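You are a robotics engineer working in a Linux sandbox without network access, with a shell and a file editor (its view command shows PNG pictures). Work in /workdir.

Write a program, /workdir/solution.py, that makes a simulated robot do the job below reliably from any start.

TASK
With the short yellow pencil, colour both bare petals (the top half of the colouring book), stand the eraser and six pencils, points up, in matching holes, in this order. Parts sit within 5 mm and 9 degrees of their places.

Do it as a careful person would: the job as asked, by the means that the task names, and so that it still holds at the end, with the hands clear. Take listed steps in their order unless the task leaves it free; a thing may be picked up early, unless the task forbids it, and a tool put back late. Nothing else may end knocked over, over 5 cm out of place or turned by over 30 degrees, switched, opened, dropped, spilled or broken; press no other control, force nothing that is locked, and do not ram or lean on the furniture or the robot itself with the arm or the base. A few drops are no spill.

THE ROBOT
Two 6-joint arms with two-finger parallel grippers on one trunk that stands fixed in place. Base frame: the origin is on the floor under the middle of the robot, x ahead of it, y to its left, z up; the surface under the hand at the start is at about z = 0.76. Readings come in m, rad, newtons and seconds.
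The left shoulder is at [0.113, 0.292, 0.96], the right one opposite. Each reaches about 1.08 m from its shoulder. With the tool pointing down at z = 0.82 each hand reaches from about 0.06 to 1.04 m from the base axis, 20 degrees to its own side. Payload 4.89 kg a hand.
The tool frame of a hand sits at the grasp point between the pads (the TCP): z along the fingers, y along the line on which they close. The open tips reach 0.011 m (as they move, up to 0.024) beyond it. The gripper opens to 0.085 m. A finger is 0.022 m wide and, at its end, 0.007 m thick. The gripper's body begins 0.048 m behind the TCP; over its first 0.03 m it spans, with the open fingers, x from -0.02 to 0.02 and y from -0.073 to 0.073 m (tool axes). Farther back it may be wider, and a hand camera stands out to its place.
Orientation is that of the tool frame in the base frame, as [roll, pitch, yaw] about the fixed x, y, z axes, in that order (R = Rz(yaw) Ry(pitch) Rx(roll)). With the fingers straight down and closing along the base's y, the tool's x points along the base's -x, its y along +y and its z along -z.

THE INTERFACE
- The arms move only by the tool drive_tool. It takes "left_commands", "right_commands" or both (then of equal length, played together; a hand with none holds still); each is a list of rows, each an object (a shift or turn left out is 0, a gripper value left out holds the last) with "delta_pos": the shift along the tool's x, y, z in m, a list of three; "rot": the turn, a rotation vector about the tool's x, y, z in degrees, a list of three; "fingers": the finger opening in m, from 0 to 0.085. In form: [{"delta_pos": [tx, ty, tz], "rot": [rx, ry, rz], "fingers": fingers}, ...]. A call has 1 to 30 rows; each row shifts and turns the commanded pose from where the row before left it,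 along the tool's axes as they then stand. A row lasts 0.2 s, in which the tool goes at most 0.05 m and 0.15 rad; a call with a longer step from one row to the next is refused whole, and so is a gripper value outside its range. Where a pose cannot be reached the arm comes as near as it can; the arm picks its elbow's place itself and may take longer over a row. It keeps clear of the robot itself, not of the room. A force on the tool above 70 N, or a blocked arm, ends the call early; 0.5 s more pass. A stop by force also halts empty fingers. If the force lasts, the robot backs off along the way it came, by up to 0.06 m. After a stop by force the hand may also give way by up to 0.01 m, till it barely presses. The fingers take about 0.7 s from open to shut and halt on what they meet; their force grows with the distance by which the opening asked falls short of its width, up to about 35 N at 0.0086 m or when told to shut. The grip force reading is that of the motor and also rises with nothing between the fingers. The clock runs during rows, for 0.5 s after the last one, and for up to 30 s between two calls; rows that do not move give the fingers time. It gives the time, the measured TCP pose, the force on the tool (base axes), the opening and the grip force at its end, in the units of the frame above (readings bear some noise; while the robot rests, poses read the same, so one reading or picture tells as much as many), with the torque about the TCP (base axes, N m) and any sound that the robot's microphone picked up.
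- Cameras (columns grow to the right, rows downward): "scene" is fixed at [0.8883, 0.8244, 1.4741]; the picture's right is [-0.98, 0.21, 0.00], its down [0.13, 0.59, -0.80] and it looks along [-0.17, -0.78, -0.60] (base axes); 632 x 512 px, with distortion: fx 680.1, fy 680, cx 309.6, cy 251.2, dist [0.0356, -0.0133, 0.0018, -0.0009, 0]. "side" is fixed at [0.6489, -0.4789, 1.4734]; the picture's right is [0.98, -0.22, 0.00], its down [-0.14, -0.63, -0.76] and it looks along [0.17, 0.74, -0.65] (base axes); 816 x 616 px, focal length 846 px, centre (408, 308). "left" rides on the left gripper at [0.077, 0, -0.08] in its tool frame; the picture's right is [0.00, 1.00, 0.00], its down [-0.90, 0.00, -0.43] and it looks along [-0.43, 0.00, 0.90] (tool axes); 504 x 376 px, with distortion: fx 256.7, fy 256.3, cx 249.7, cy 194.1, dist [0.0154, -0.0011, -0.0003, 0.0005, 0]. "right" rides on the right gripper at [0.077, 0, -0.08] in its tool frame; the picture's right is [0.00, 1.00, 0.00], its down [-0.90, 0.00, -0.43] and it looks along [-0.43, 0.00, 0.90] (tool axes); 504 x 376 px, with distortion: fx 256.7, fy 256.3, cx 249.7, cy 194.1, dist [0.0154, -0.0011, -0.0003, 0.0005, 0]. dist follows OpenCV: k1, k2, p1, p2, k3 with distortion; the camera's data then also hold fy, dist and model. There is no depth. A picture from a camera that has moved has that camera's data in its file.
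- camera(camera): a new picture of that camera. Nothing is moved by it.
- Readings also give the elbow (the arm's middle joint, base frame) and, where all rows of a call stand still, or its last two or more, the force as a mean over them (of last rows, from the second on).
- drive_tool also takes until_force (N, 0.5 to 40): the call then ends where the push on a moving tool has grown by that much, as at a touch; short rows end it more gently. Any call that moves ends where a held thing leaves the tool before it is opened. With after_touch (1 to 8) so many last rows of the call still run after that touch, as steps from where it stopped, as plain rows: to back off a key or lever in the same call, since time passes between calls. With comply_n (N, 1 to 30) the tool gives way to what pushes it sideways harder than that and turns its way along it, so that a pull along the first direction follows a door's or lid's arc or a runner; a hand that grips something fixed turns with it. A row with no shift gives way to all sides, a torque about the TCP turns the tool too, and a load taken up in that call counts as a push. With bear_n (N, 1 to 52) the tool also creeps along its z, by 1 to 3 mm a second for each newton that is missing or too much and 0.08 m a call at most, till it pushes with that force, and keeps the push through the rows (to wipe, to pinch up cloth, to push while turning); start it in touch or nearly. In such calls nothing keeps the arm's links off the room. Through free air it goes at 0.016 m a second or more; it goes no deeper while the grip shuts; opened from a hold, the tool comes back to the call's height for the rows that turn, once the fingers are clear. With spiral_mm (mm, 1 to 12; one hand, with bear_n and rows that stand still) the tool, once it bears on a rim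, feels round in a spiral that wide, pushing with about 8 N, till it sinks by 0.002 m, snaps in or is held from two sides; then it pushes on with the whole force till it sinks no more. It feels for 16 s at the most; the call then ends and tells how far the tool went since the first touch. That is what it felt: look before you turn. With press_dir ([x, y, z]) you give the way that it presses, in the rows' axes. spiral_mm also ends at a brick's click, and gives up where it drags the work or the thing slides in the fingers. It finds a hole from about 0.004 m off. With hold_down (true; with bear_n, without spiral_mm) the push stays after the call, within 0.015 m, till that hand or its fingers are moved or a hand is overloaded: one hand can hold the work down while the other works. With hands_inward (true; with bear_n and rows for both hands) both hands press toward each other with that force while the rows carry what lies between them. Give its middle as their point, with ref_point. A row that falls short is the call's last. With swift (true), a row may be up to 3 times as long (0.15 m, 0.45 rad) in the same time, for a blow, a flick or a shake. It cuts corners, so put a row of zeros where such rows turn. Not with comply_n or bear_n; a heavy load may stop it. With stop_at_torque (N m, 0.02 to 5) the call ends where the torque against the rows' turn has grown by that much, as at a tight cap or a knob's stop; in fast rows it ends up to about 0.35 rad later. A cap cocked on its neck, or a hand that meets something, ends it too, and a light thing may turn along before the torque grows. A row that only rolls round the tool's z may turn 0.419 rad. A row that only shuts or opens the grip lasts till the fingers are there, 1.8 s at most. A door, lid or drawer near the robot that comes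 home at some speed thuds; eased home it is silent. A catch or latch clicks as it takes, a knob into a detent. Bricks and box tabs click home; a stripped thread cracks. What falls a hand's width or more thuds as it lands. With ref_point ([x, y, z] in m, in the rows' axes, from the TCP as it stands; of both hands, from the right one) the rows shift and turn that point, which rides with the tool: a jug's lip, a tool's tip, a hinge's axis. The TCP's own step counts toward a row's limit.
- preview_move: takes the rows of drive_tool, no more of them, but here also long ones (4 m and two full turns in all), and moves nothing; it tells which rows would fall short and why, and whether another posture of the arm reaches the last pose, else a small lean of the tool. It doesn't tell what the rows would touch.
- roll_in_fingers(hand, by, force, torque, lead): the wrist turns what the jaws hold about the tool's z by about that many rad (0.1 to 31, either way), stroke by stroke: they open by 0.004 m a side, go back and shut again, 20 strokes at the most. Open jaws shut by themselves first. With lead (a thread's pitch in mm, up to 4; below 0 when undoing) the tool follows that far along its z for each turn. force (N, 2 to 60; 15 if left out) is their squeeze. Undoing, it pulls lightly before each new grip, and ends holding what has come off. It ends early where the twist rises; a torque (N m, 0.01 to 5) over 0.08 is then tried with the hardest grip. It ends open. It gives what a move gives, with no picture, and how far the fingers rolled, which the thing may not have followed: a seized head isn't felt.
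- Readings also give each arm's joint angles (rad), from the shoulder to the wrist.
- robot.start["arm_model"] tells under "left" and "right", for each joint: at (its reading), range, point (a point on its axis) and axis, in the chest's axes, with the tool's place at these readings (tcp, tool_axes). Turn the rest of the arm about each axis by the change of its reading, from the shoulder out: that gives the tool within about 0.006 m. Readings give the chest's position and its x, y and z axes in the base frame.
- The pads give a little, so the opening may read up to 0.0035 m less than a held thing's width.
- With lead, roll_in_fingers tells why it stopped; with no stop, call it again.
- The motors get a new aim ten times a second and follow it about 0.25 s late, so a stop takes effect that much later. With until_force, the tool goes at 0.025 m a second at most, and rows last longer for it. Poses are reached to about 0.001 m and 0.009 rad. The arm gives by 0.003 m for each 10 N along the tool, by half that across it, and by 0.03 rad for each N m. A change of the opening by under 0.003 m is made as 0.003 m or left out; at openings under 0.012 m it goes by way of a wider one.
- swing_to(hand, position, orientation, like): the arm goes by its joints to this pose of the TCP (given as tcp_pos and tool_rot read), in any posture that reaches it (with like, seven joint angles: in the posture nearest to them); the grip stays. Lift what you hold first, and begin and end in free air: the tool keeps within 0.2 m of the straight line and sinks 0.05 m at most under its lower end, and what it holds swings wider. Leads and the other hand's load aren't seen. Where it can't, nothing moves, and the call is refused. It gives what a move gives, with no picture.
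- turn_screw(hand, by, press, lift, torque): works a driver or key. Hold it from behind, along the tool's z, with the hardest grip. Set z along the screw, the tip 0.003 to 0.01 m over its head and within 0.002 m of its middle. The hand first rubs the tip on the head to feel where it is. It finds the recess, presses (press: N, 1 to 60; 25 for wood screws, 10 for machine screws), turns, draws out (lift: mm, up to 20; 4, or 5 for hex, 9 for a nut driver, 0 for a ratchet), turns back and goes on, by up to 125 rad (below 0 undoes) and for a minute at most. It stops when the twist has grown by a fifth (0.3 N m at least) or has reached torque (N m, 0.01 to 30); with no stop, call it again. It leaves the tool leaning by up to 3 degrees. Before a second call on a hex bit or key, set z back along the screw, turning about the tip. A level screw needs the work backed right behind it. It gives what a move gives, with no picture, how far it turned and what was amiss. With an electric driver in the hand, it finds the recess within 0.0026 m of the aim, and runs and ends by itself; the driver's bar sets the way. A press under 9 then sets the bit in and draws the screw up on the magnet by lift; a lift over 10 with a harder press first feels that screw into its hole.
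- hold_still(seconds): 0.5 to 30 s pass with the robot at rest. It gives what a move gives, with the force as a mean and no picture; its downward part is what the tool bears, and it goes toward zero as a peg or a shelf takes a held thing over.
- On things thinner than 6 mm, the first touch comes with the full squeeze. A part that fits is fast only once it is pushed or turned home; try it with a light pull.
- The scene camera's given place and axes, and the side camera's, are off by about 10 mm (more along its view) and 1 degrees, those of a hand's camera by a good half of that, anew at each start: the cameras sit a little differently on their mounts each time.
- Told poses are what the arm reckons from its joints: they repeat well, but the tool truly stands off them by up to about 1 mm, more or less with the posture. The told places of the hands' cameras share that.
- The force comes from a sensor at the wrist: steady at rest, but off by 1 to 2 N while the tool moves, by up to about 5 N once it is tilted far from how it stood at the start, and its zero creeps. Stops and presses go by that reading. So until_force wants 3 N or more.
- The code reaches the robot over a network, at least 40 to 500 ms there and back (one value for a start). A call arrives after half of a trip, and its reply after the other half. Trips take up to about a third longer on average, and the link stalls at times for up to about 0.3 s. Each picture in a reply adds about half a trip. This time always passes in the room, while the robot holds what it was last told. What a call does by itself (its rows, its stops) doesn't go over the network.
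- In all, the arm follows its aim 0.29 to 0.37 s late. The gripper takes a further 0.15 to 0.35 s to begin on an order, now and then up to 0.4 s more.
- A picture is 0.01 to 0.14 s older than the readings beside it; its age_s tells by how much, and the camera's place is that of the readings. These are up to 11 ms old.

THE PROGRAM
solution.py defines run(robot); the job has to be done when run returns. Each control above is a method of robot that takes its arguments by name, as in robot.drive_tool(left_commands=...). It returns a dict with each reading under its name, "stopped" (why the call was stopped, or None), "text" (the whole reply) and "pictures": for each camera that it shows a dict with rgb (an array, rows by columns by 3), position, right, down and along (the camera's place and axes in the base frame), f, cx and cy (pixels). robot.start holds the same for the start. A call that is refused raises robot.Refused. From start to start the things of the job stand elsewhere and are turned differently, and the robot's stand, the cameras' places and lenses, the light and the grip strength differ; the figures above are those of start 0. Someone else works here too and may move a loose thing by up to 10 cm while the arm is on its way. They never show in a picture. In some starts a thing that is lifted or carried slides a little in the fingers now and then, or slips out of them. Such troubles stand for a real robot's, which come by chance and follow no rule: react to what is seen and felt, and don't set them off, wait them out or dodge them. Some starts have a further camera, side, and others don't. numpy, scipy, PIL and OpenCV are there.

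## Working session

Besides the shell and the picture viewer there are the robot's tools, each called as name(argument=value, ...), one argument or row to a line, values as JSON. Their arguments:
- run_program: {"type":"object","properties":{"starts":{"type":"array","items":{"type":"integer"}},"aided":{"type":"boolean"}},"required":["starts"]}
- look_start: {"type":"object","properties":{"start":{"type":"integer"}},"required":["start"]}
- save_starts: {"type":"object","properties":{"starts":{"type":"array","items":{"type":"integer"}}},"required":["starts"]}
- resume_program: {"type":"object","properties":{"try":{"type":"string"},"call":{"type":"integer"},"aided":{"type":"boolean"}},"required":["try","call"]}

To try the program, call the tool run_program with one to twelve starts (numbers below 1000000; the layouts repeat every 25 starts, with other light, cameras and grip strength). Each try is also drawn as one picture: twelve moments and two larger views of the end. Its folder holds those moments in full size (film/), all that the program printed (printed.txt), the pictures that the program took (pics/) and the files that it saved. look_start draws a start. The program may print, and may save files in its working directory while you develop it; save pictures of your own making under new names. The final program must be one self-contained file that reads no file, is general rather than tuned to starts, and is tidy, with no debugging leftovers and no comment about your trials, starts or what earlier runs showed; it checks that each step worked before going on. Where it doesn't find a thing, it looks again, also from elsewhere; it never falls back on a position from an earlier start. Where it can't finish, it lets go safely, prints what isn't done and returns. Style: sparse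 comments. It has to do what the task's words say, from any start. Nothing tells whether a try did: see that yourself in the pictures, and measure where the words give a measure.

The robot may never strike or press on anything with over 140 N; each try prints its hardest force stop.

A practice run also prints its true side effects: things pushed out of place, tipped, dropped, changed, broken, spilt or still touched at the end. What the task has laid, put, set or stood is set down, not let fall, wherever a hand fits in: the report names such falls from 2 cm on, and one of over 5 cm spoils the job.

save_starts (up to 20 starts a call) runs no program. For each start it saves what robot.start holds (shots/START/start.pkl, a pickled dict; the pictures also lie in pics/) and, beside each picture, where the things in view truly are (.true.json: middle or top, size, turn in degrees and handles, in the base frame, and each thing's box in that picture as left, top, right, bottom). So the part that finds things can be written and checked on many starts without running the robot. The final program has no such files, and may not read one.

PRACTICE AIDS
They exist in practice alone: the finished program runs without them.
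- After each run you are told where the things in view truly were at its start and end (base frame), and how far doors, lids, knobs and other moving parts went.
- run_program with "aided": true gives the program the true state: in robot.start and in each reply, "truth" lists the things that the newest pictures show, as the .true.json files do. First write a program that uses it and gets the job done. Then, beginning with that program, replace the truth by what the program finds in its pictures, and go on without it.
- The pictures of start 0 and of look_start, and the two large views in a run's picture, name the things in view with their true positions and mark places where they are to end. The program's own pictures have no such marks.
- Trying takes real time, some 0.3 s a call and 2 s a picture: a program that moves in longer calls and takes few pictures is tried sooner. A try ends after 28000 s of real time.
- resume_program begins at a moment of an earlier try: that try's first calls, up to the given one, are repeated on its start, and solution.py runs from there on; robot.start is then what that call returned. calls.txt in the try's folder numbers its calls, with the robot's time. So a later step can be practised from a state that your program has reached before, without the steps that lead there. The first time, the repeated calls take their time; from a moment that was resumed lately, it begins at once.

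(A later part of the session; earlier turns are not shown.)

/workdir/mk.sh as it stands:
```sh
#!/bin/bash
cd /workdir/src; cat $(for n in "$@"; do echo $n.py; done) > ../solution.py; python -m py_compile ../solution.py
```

View /workdir/v/a.png

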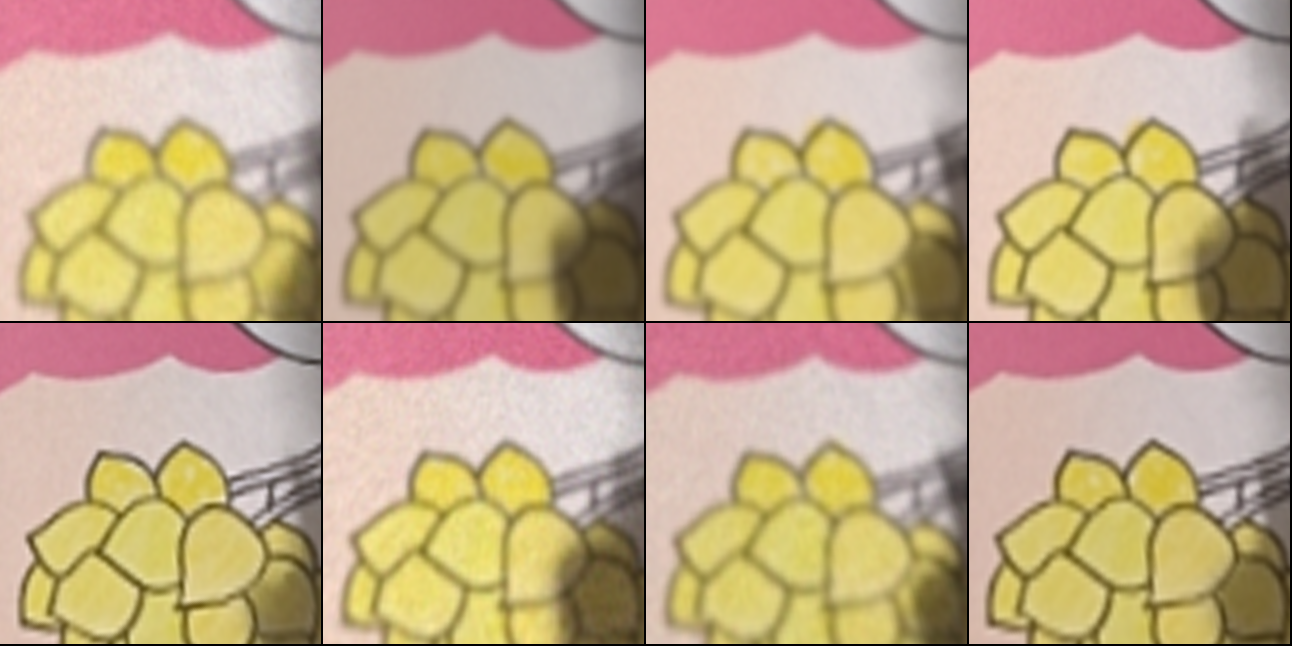

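```bash
cd /workdir && wc -l src/{a_head,b_view,c_arm,e_find,f_holder,g_desk,d_petal,h_colour,i_job}.py && cat mkd.sh && cat src/i_job.py
```

```text
   81 src/a_head.py
  205 src/b_view.py
  208 src/c_arm.py
  140 src/e_find.py
  124 src/f_holder.py
  113 src/g_desk.py
   54 src/d_petal.py
  130 src/h_colour.py
  583 src/i_job.py
 1638 total
#!/bin/bash
cd /workdir; ./mk.sh a_head b_view c_arm e_find f_holder g_desk d_petal h_colour i_job "$@"


# ---------------------------------------------------------------- the job

Grasp = namedtuple("Grasp", "offset spin tilt")

SLANT, CLEARANCE = np.radians(45), 0.008
GRASPS = [Grasp(offset, *np.radians([spin, tilt])) for offset in (0, -0.01, 0.01, -0.02, 0.02, -0.03)
          for spin in (0, 180) + (90, -90) * (offset == 0) for tilt in (0, -20, 20, -35, 35)]
DRAWING_GRASP = Grasp(YELLOW.length / 2 - 0.03, np.pi, 0.0)
WORN_POINT = np.array([-0.0008, 0.0, 0.0003])  # a rounded lead touches short of its axis' end

# distance, and yaw, tilt and roll in degrees, of the views round the book
ORBIT = ((0.26, 0, 0, 0), (0.26, 25, 20, -50), (0.26, 0, 25, -105), (0.25, 0, 30, 0), (0.26, -25, 20, 50),
         (0.26, 0, 25, 105))
# aims of the views over the desk, from the book
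SWEEP = {"right": ((-0.08, 0.08), (-0.21, 0.03), (-0.21, -0.13), (-0.06, -0.08)),
         "left": ((-0.07, 0.08), (0.03, 0.15), (0.05, 0.24), (0.03, 0.33), (-0.08, 0.2), (-0.09, 0.34),
                  (-0.1, 0.48), (-0.22, 0.56), (-0.23, 0.42), (-0.23, 0.28), (-0.22, 0.14))}


class Load(namedtuple("Load", "kind butt spin tilt")):
    """A held thing: its butt in the tool frame, and the tool's attitude to it when it lies flat."""

    @property
    def axis(self):
        return attitude(self.spin, self.tilt)[0]


def span(kind, grasp):
    """What lies between the pads: a thing's width, or its length if it is taken by the ends."""
    return kind.length if abs(np.sin(grasp.spin)) > 0.5 else kind.width


def head_grasp(kind):
    """The slanting grasp from which a thing can be turned upright."""
    return Grasp(kind.length / 2 - (0.013 if kind is ERASER else 0.026), 0.0, -SLANT)


def grasp_pose(kind, thing, grasp):
    """The tool's pose with the lowest edge of the pads on the ground beside the thing."""
    axes = attitude(thing.yaw + grasp.spin, grasp.tilt)
    point = thing.place + heading(thing.yaw) * grasp.offset - UP * kind.thickness / 2
    return point - axes @ [0.011 * np.sign(grasp.tilt), 0, finger_reach(span(kind, grasp) + CLEARANCE)], axes


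def lying_at(kind, spot, yaw):
    return Sighting(spot + UP * kind.thickness / 2, yaw)


def laying_pose(load, thing):
    """The tool's pose that makes its load lie like that."""
    axes = attitude(thing.yaw + load.spin, load.tilt)
    return thing.place - axes @ (load.butt + load.axis * load.kind.length / 2), axes


@cache
def hand_points(opening):
    body = lattice([-0.022, -0.073, -0.09], [0.022, 0.073, -0.055], 0.008)
    camera = lattice([0.064, -0.025, -0.118], [0.105, 0.025, -0.079], 0.008)
    return np.vstack(finger_parts(opening, 0.005) + [body, camera])


class Job:
    def __init__(self, robot):
        self.robot = robot
        self.left, self.right = self.arms = [Arm(robot, hand) for hand in HANDS]
        self.holder = Holder()
        self.book = self.desk = self.stage = self.colouring = None
        self.coloured, self.stood = False, []
        self.last_seen, self.failed, self.searches = {}, [], 0

    def succeeds(self, step, *args):
        try:
            step(*args)
            return True
        except (Trouble, self.robot.Refused) as trouble:
            print(f"{step.__name__}: {trouble}")
            if isinstance(trouble, Slipped):
                self.last_seen[trouble.kind] = np.r_[trouble.place[:2], TABLE]
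            return False

    def attempt(self, tries, step, *args):
        for _ in range(tries):
            if self.succeeds(step, *args):
                return True
            self.clear_hands()
        return False

    def clear_hands(self):
        """Bring the hands up and put down whatever they hold."""
        for step in (Arm.rise, self.unload):
            for arm in self.arms:
                any(self.succeeds(step, arm) for _ in range(3))

    def use(self, arm):
        """Take the other arm out of this one's way."""
        other = self.right if arm is self.left else self.left
        if other.side * other.place[1] < 0.5 or other.place[2] < 0.98:
            other.park()
        return arm

    # looking

    def find_book(self):
        chart = Chart([0.75, 0, TABLE], (0.9, 1.2), 0.003)

        def views():
            for arm in (self.right, self.left):
                yield View(self.robot.start["pictures"][arm.hand], arm.mount, WIDE)
            for arm, y in ((self.right, -0.15), (self.right, -0.4), (self.left, 0.15)):
                self.use(arm).travel(np.array([0.55, y, 1.06]), attitude(0), WIDE)
                yield arm.look()

        for view in views():
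            view.mount.balance([view])
            cover = cover_patch(*view.sample(chart.points), chart.step)
            if cover.any():
                return chart.points[cover].mean(0)
        raise Trouble("the book is not in sight")

    def sweep(self, arm):
        """Views over the desk, from other places with each search."""
        nudge = np.array([-0.03 * (self.searches % 2), -0.03 * (self.searches % 3), 0])
        aims = [self.book + [x, y, 0] + nudge for x, y in SWEEP[arm.hand]]
        return [view for aim in aims if (view := self.use(arm).look_at(aim, 0.3, np.radians(-10)))]

    def survey(self):
        """Measure both cameras on the book's print, then map the desk and find everything."""
        self.book = self.find_book()
        views = []
        for arm in (self.right, self.left):
            own = []
            for distance, *angles in ORBIT:
                yaw, tilt, roll = np.radians(angles) * [-arm.side, 1, -arm.side]
                view = self.use(arm).look_at(self.book, distance, arm.outward(self.book) + yaw, tilt, roll)
                own += [view] if view else []
                if view and not views and len(own) == 1:
                    chart = Chart(self.book, (0.4, 0.4), 0.003)
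                    cover = cover_patch(*view.sample(chart.points), chart.step)
                    self.book = chart.points[cover].mean(0) if cover.any() else self.book
            own += self.sweep(arm)
            arm.mount.balance(own)
            miss, details = measure_mount(own, self.book)
            if miss > 0.6:
                raise Trouble("the camera's pictures do not agree")
            arm.page = float(np.median(details[:, 2]))
            views += own
        self.searches += 1
        middle = self.book + [-0.08, 0.23, 0]
        self.holder.locate(views, middle, Desk.SIZE)
        views += self.measure_holder()
        self.desk = Desk(views, middle, (self.left.page + self.right.page) / 2, self.holder)
        self.desk.build(self.holder.pose[:3], self.holder.pose[3], Holder.SIZE, self.holder.pose[2])
        self.take_stock(views, [ERASER])
        self.take_stock(views, sorted(PENCILS, key=lambda kind: kind.tint == "grey"))
        self.colouring = Colouring(self.right, self.find_flower(views))

    def measure_holder(self):
        holder, views = self.holder, []
        for distance, yaw, tilt in ((0.19, 10, 8), (0.18, -30, 10), (0.17, -5, 30)):
            view = self.use(self.left).look_at(holder.pose[:3], distance, holder.facing() + np.radians(yaw),
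                                               np.radians(tilt))
            views += [view] if view else []
        if holder.refine(views) < 0.3:
            raise Trouble("the holder's holes are unclear")
        holder.order, holder.lost = holder.order or holder.read_order(views), False
        return views

    def find_holder_again(self):
        holder = self.holder
        self.searches += 1
        holder.locate(self.sweep(self.left), holder.pose[:3], (0.4, 0.4))
        self.measure_holder()
        self.desk.build(holder.pose[:3], holder.pose[3], Holder.SIZE, holder.pose[2])
        for kind in self.stood:
            self.map_standing(kind)

    def map_standing(self, kind):
        top = self.holder.pose[2] - Holder.DEPTH + kind.length
        self.desk.build(self.holder.mouth(kind), self.holder.facing(), (kind.width + 0.002, kind.thickness + 0.002), top)

    def take_stock(self, views, kinds, ruled_out=None):
        """Look all over the desk for things of one height."""
        chart = Chart(self.desk.chart.points.mean((0, 1)) + UP * (kinds[0].face + 0.001), Desk.SIZE, 0.00125)
        colours, count = mosaic(views, chart)
        if ruled_out is not None:
            count[within(chart.points, ruled_out, 0.0, 0.05, 0.05)] = 0
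        sight = np.mean([view.pose()[1][:, 2] for view in views], 0)
        return all([self.desk.spot(kind, colours, count > 0, chart, sight, 0.2) for kind in kinds])

    def find_flower(self, views):
        chart = Chart([*self.book[:2], self.right.page], (0.26, 0.26), 0.001)
        colours, count = mosaic(views, chart)
        yellow = ramp(yellowness(colours), 0.2, 0.5) * (count > 0) * (self.desk.covered(chart.points, None, 0.005) == 0)
        yellow = blur(yellow, 8)
        if yellow.max() < 0.25:
            raise Trouble("the flower is not in sight")
        return chart.place(np.unravel_index(yellow.argmax(), yellow.shape))

    def sight(self, kind, view, near):
        """Look for a lying thing in one picture, at the height that it turns out to have."""
        for size in (0.3, 0.14):
            chart = Chart([*near[:2], self.desk.floor(near) + kind.face], (size, size), size / 400 + 0.0002)
            if view is None or not self.desk.spot(kind, *view.sample(chart.points), chart, near - view.pose()[0]):
                self.desk.lying.pop(kind, None)
                return False
            near = self.desk.lying[kind].place
        return True

    def locate(self, kind):
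        """Where a thing lies; if that is not known, look round its last place, then over the rest of the desk."""
        near = self.last_seen.pop(kind, None)
        if kind not in self.desk.lying and near is not None:
            arm = self.use(self.left if self.left.reaches(near + UP * 0.14, attitude(0)) else self.right)
            self.sight(kind, arm.look_at(near, 0.27, arm.outward(near)), near)
        if kind in self.desk.lying and not any(self.reachable(arm, kind, GRASPS) for arm in self.arms):
            near = self.desk.lying.pop(kind).place
        if kind not in self.desk.lying:
            self.searches += 1
            if not self.take_stock(self.sweep(self.left) + self.sweep(self.right), [kind], near):
                raise Trouble(f"the {kind.name} is not in sight")
        self.last_seen[kind] = self.desk.lying[kind].place
        return self.desk.lying[kind]

    # moving lying things

    def failures(self, arm, kind):
        """The grasps that have failed on the thing where it now lies."""
        return [grasp for hand, place, grasp in self.failed
                if hand is arm and np.linalg.norm(place - self.desk.lying[kind].place) < 0.01]

    def reachable(self, arm, kind, grasps):
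        return [grasp for grasp in grasps if -kind.length / 2 + 0.01 < grasp.offset < kind.length / 2 - 0.012
                and span(kind, grasp) < 0.07 and arm.gets_down_to(*grasp_pose(kind, self.desk.lying[kind], grasp))]

    def best_grasp(self, arm, kind, grasps):
        """The cost and the reachable grasp with the most room round the hand; None if there is no grasp."""
        thing, obstacles = self.desk.lying[kind], self.desk.obstacles(kind)

        def cost(grasp):
            (place, axes), width = grasp_pose(kind, thing, grasp), span(kind, grasp)
            rearward = (place - HAND_LENGTH * axes[:, 2] - self.holder.pose[:3]) @ heading(self.holder.facing())
            return (self.desk.crowding(obstacles, place + hand_points(width + CLEARANCE) @ axes.T)
                    + 40 * abs(grasp.offset) + 2.5 * abs(grasp.tilt) + 4 * (width > kind.width)
                    + 8 * ramp(rearward, -0.12, 0.0) + 0.15 * abs(wrap(thing.yaw + grasp.spin - arm.outward(place)))
                    + sum(2.5 + 3 * (grasp == other) for other in self.failures(arm, kind)
                          if other.offset == grasp.offset and span(kind, other) == width))

        return min([(cost(grasp), grasp) for grasp in self.reachable(arm, kind, grasps)], default=(np.inf, None))

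    def handiest(self, kind):
        """The arm that gets at a thing best; the left one, which stands things up, is preferred."""
        return min(self.arms, key=lambda arm: self.best_grasp(arm, kind, GRASPS)[0] + 3 * (arm is self.right))

    def aim(self, arm, kind, grasps, hover):
        """Go over a lying thing and look, till it is seen where it was expected; gives the grasp for it."""
        for _ in range(4):
            expected, (_, grasp) = self.locate(kind), self.best_grasp(arm, kind, grasps)
            if grasp is None:
                raise Trouble(f"no way to take the {kind.name}")
            place, axes = grasp_pose(kind, expected, grasp)
            above = np.r_[place[:2], hover]
            behind = above - axes[:, 2] * [0.12, 0.12, 0]
            self.use(arm).travel(behind if grasp.tilt > 0 and arm.reaches(behind, axes) else above, axes, WIDE)
            if not self.sight(kind, arm.look(), expected.place):
                self.failed.append((arm, expected.place, grasp))
                raise Trouble(f"the {kind.name} was not there")
            thing = self.locate(kind)
            if np.linalg.norm(thing.place - expected.place) < 0.008 and abs(wrap(thing.yaw - expected.yaw)) < 0.2:
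                return thing, grasp
        raise Trouble(f"the {kind.name} does not keep its place")

    def pick(self, arm, kind, grasps, hover=CRUISE):
        """Feel down beside a lying thing and take it."""
        if arm.load:
            raise Trouble("the hand is not free")
        thing, grasp = self.aim(arm, kind, grasps, hover)
        (place, axes), width = grasp_pose(kind, thing, grasp), span(kind, grasp)
        arm.move((np.r_[place[:2], hover], axes), opening=width + CLEARANCE)
        self.failed.append((arm, thing.place, grasp))
        touched = arm.lower(hover - place[2] - 0.03, step=0.005) or arm.lower(0.04, step=0.0017)
        if not touched or arm.place[2] - place[2] > 0.0055:
            self.desk.shun(thing.place)
            raise Trouble(f"no room beside the {kind.name}")
        lift = UP * (kind is ERASER) * (0.0005 + finger_reach(0.9 * width) - finger_reach(width + CLEARANCE))
        if lift.any():
            arm.shift(lift)
        held = arm.grip(0)
        del self.desk.lying[kind]
        if not 0.88 * width - 0.003 < held < width + 0.002:
            arm.grip(width + CLEARANCE)
            if kind is ERASER and abs(held - kind.thickness) < 0.003:
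                self.tip_over(arm)
            self.desk.shun(thing.place)
            raise Trouble(f"missed the {kind.name}")
        middle = axes.T @ (thing.place - place - lift) * [1, 0, 1]
        arm.load = Load(kind, middle - axes.T @ heading(thing.yaw) * kind.length / 2, grasp.spin, grasp.tilt)
        arm.shift(UP * 0.012, step=0.006)
        self.failed.pop()

    def free_up(self, kind):
        """Where a thing lies; a pencil on which grasps keep failing is first drawn into the open."""
        self.locate(kind)
        misses = sum(len(self.failures(arm, kind)) for arm in self.arms)
        if kind is not ERASER and misses >= 2 + 2 * len(self.failures(None, kind)):
            self.drag(kind)
        return self.locate(kind)

    def drag(self, kind):
        """Slide a pencil under the shut finger tips, the way that gives most room."""
        thing, obstacles, options = self.locate(kind), self.desk.obstacles(kind), []
        shaft = thing.place + np.outer(np.linspace(-0.5, 0.5, 12) * kind.length, heading(thing.yaw))
        for arm, spin, tilt, angle in product(self.arms, (0, np.pi), (0, 0.35, 0.6), range(0, 360, 45)):
            place, axes = grasp_pose(kind, thing, Grasp(-0.005, spin, tilt))
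            way = 0.032 * heading(thing.yaw + np.radians(angle))
            if (tilt == 0 or angle % 180 == 0) and arm.gets_down_to(place, axes) and arm.gets_down_to(place + way, axes):
                points = np.vstack([shaft, place + hand_points(kind.width + CLEARANCE) @ axes.T])
                cost = sum(self.desk.crowding(obstacles, points + way * share) for share in (0.3, 0.6, 1))
                options.append((cost + 3 * tilt + 8 * self.failures(None, kind).count(angle), arm, angle, place, axes, way))
        if not options:
            return
        _, arm, angle, place, axes, way = min(options, key=lambda option: option[0])
        self.failed.append((None, thing.place, angle))
        self.use(arm).travel(np.r_[place[:2], CRUISE], axes)
        arm.grip(0)
        touched = arm.lower(CRUISE - place[2] - 0.03, step=0.005) or arm.lower(0.03, step=0.0017)
        del self.desk.lying[kind]
        if touched and arm.place[2] < place[2] + kind.thickness + 0.005:
            arm.bear_down(3.5, way)
            arm.ease_off()

    @staticmethod
    def tip_over(arm):
        """Ease the eraser, which lies on its edge between the open fingers, onto its face."""
        arm.shift(UP * 0.015)
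        arm.shift(arm.axes[:, 1] * 0.028, step=0.002)

    def lay(self, arm, thing):
        """Set the held thing down flat, by touch."""
        kind, (place, axes) = arm.load.kind, laying_pose(arm.load, thing)
        self.use(arm).travel(place + UP * 0.025, axes)
        if not arm.lower(0.035, step=0.002):
            raise Trouble("the desk was not felt")
        if arm.place[2] > place[2] + 0.005:
            arm.lower(arm.place[2] - place[2] + 0.002, force=10)
        self.desk.lying[kind] = thing
        arm.release(arm.width() + 0.011)
        arm.shift(UP * 0.03, step=0.015)

    def pass_on(self, arm, taker, grasp):
        """Lay the held thing on a bare spot from which the taker can grasp it."""
        kind, now = arm.load.kind, bearing(arm.axes @ arm.load.axis)
        for spot in self.desk.bare_spots(arm.place):
            for turned in (0, 1, -1, 2, -2, 3):
                thing = lying_at(kind, spot, now + turned)
                if taker.gets_down_to(*grasp_pose(kind, thing, grasp), 2) and arm.gets_down_to(*laying_pose(arm.load, thing), 2):
                    return self.lay(arm, thing)
        raise Trouble("no bare spot within reach")

    def unload(self, arm):
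        if arm.load and arm is self.left and arm.gets_down_to(*laying_pose(arm.load, self.staged(arm.load.kind))):
            self.lay(arm, self.staged(arm.load.kind))
        elif arm.load:
            self.pass_on(arm, self.left, GRASPS[0])

    # colouring

    def hold_book(self):
        """Press on the cover with two spread finger tips, clear of the loose things and of the flower."""
        arm, desk, flower = self.left, self.desk, self.colouring.middle
        obstacles, points = desk.obstacles(None), hand_points(0.06)
        margin = depth_inside(desk.book) * desk.chart.step
        options = []
        for point in desk.chart.points[::5, ::5][margin[::5, ::5] > 0.02]:
            if point[1] < flower[1] + 0.085:
                continue
            for askew in (-0.2, 0.2, -0.6):
                axes = attitude(arm.outward(point) + askew, np.radians(22))
                place = np.r_[point[:2], arm.page] - axes @ [0.011, 0, finger_reach(0.06)]
                tips = point + np.outer([0.034, -0.034], axes[:, 1])
                if desk.chart.read(margin, tips).min() > 0.008 and arm.reaches(place, axes):
                    crowding = desk.crowding(obstacles, place + UP * 0.002 + points @ axes.T)
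                    options.append((crowding + 20 * abs(point[1] - flower[1] - 0.11) + 10 * abs(point[0] - flower[0] + 0.08)
                                    + abs(askew + 0.2), place, axes))
        for _, place, axes in sorted(options, key=lambda option: option[0])[::4][:4]:
            arm.travel(np.r_[place[:2], CRUISE], axes, 0.06)
            touched = arm.lower(CRUISE - place[2] - 0.015, step=0.005) or arm.lower(0.025, force=5, step=0.002)
            if touched and arm.place[2] < place[2] + 0.004:
                return arm.bear_down(15)
        raise Trouble("no place to hold the book")

    def suits_drawing(self):
        """Whether the yellow pencil lies flat and free for the grip that drawing needs."""
        thing = self.locate(YELLOW)
        place, axes = grasp_pose(YELLOW, thing, DRAWING_GRASP)
        ends = [self.desk.floor(thing.place + way * heading(thing.yaw) * YELLOW.length / 2) for way in (1, -1)]
        crowding = self.desk.crowding(self.desk.obstacles(YELLOW), place + hand_points(YELLOW.width + CLEARANCE) @ axes.T)
        return (ends[0] == ends[1] and crowding < 1 and self.right.gets_down_to(place, axes, 1.5)
                and DRAWING_GRASP not in self.failures(self.right, YELLOW))

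    def colour(self):
        arm = self.right
        self.free_up(YELLOW)
        if not self.suits_drawing():
            helper = self.handiest(YELLOW)
            self.pick(helper, YELLOW, GRASPS)
            self.pass_on(helper, arm, DRAWING_GRASP)
        self.pick(arm, YELLOW, [DRAWING_GRASP])
        tip = arm.load.butt + arm.load.axis * YELLOW.length + WORN_POINT
        arm.travel(self.colouring.middle + [-0.02, -0.03, 0.14], attitude(self.colouring.yaw, Colouring.LEAN))
        self.hold_book()
        try:
            self.colouring.fill(tip)
            self.coloured = True
        finally:
            self.left.ease_off()

    # standing things in the holder

    def staged(self, kind, spot=None):
        """How a thing is to lie for being turned upright."""
        if spot is None:
            spot = self.stage = self.choose_stage(kind)
        return lying_at(kind, spot, self.left.outward(spot) + np.radians(45 if kind is ERASER else -10))

    def choose_stage(self, held):
        """A bare spot with reach and room for all the turns of the hand."""
        arm, obstacles = self.left, self.desk.obstacles(held)

        def suits(spot, kind):
            thing = self.staged(kind, spot)
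            place, axes = grasp_pose(kind, thing, head_grasp(kind))
            turns = (axes, attitude(thing.yaw, SLANT), attitude(arm.outward(spot) - SLANT, SLANT),
                     attitude(thing.yaw + np.pi, 0.6), attitude(thing.yaw + np.pi, -0.6))
            return (all(arm.gets_down_to(place, other, 1.3) for other in turns)
                    and self.desk.crowding(obstacles, place + hand_points(WIDE) @ axes.T + UP * 0.005) == 0)

        for spot in self.desk.bare_spots(self.holder.pose[:3], held):
            if suits(spot, ERASER) and suits(spot, YELLOW):
                return spot
        raise Trouble("no bare spot to work on")

    def upend(self, kind, yaw):
        """Take a thing by its head end, stand it on the desk and take it anew with a firm grip."""
        arm = self.left
        self.pick(arm, kind, [head_grasp(kind)], TABLE + 0.09)
        by_corners, butt = arm.width() > 0.0074, arm.load.butt
        arm.shift(UP * 0.04)
        axes = attitude(yaw, SLANT)
        arm.move((self.stage + UP * 0.04 - axes @ butt, axes))
        self.check_load(arm, arm.look())
        arm.shift(-UP * 0.025, step=0.015)
        if not arm.lower(0.025, force=3, step=0.001):
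            raise Trouble(f"the {kind.name} did not meet the desk")
        foot = arm.carried(butt)
        foot[2] = np.clip(foot[2], TABLE - 0.001, TABLE + 0.001)
        arm.release(kind.width + 0.011)
        if kind is ERASER:
            arm.shift(-heading(yaw) * 0.04 + UP * 0.03)
            axes = attitude(yaw - np.pi / 2, np.radians(40))
            place = foot + UP * 0.056 - axes @ [0, 0, 0.014]
            arm.move((arm.place + UP * 0.04, axes), (place - axes[:, 2] * 0.04, axes), opening=0.03)
            arm.move((place, axes))
        else:
            axes = attitude(yaw - np.radians(30) * by_corners, SLANT)
            place = foot + UP * (kind.length - 0.024) - axes @ [-0.0053, 0, 0.0188]
            arm.move((place, axes), step=0.003)
        if not kind.thickness - 0.004 < arm.grip(0) < kind.thickness + 0.002:
            arm.grip(kind.width + 0.011)
            arm.shift(-heading(bearing(axes[:, 2])) * 0.03)
            raise Trouble(f"the {kind.name} did not stay upright")
        arm.load = Load(kind, axes.T @ (foot - arm.pose()[0]) * [1, 0, 1], 0.0, -np.arcsin(-axes[2, 2]))

    @staticmethod
    def check_load(arm, view):
        """Make sure that the held thing's free end is in its place; in doubt, look from higher up."""
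        kind, butt, axis = arm.load.kind, arm.load.butt, arm.load.axis
        depth = kind.width if arm.width() < kind.thickness else kind.thickness

        def astray(view):
            seen, offset = silhouette(view, kind, view.from_tool(butt), view.tool_axes @ axis, depth)
            return seen > 0.25 and abs(offset - 0.002 * (kind is ERASER)) > 0.004

        if astray(view):
            arm.shift(UP * 0.03)
            if astray(arm.look()):
                raise Trouble(f"the {kind.name} has shifted in the fingers")
            arm.shift(-UP * 0.03)

    def feel_in(self, kind):
        """Touch the holder here and there, wherever the hole is likeliest, till the held thing sinks into it."""
        arm, holder, butt = self.left, self.holder, self.left.load.butt
        yaw, tilt = (holder.facing(), np.radians(40)) if kind is ERASER else (holder.facing(np.radians(35)), SLANT)
        touches, stray = [], np.zeros(3)

        def over(offset, height):
            axes = attitude(yaw + 0.01 * np.sin(2.4 * len(touches)), tilt)
            return holder.mouth(kind) + offset * [1, 1, 0] + UP * height - axes @ butt, axes

        def felt():
            return arm.carried(butt) - holder.mouth(kind)

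        arm.travel(*over(stray, 0.035))
        while len(touches) < 24:
            aim = likeliest_hole(touches)
            if len(touches) % 8 == 0:
                if touches:
                    arm.move(over(aim, 0.035))
                view = arm.look()
                if not holder.track(view):
                    raise Trouble("the holder is not where it was")
                self.check_load(arm, view)
                arm.move(over(aim - stray, 0.01), step=0.015)
            else:
                arm.move(over(aim - stray, max(touches[-1][2], -0.001) + 0.003))
            arm.lower(0.045, step=0.0013)
            if felt()[2] > -0.022 and not arm.lower(0.02, force=9, step=0.0008):
                arm.lower(0.018, force=5, step=0.001)
            if -Holder.DEPTH - 0.007 < felt()[2] < -0.017:
                return
            touches.append(felt())
            stray += 0.5 * (touches[-1] - aim)
            arm.shift(UP * (max(-felt()[2], 0) + 0.003), step=0.01)
            if not -0.017 < touches[-1][2] < 0.007:
                break
        raise Trouble(f"the {kind.name} did not go into its hole")

    def insert(self, kind):
        arm, holder = self.left, self.holder
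        self.feel_in(kind)
        self.last_seen[kind] = holder.mouth(kind) * [1, 1, 0] + UP * TABLE
        arm.release(0.022 if kind is ERASER else 0.012)
        back = -arm.axes[:, 2] * 0.05 if kind is ERASER else UP * 0.005 - heading(bearing(arm.axes[:, 2])) * 0.03
        arm.shift(back, step=0.015)
        if silhouette(arm.look(), kind, holder.mouth(kind), UP)[0] < 0.1:
            raise Trouble(f"the {kind.name} does not stand in its hole")
        self.stood.append(kind)
        self.map_standing(kind)

    def stow(self, kind):
        arm = self.left
        if self.holder.lost:
            self.find_holder_again()
        thing, staged = self.free_up(kind), self.staged(kind)
        if np.linalg.norm(thing.place - staged.place) > 0.02 or abs(wrap(thing.yaw - staged.yaw)) > 0.25:
            if self.handiest(kind) is self.right:
                self.pick(self.right, kind, GRASPS)
                self.unload(self.right)
            self.pick(arm, kind, GRASPS)
            self.lay(arm, staged)
        self.upend(kind, staged.yaw)
        self.insert(kind)

    def review(self):
        """Look along the whole row and strike off what does not stand in it."""
        holder = self.holder
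        view = self.use(self.left).look_at(holder.pose[:3], 0.2, holder.facing(), np.radians(25))
        if view and holder.track(view):
            self.stood = [kind for kind in self.stood if silhouette(view, kind, holder.mouth(kind), UP)[0] > 0.1]

    def run(self):
        if self.attempt(3, self.survey):
            for _ in range(12):
                if not self.coloured:
                    self.succeeds(self.colour)
                    self.clear_hands()
            for tries in (12, 4):
                for kind in self.holder.order:
                    if kind not in self.stood:
                        self.attempt(tries, self.stow, kind)
                self.attempt(1, self.review)
                if len(self.stood) == len(self.holder.order):
                    break
        for arm in self.arms:
            self.attempt(2, arm.park)
        missing = [] if self.coloured else ["colouring the petals"]
        missing += [f"standing the {kind.name}" for kind in [ERASER] + PENCILS if kind not in self.stood]
        print("Not done: " + ", ".join(missing) if missing else "Done.")


def run(robot):
    Job(robot).run()
```

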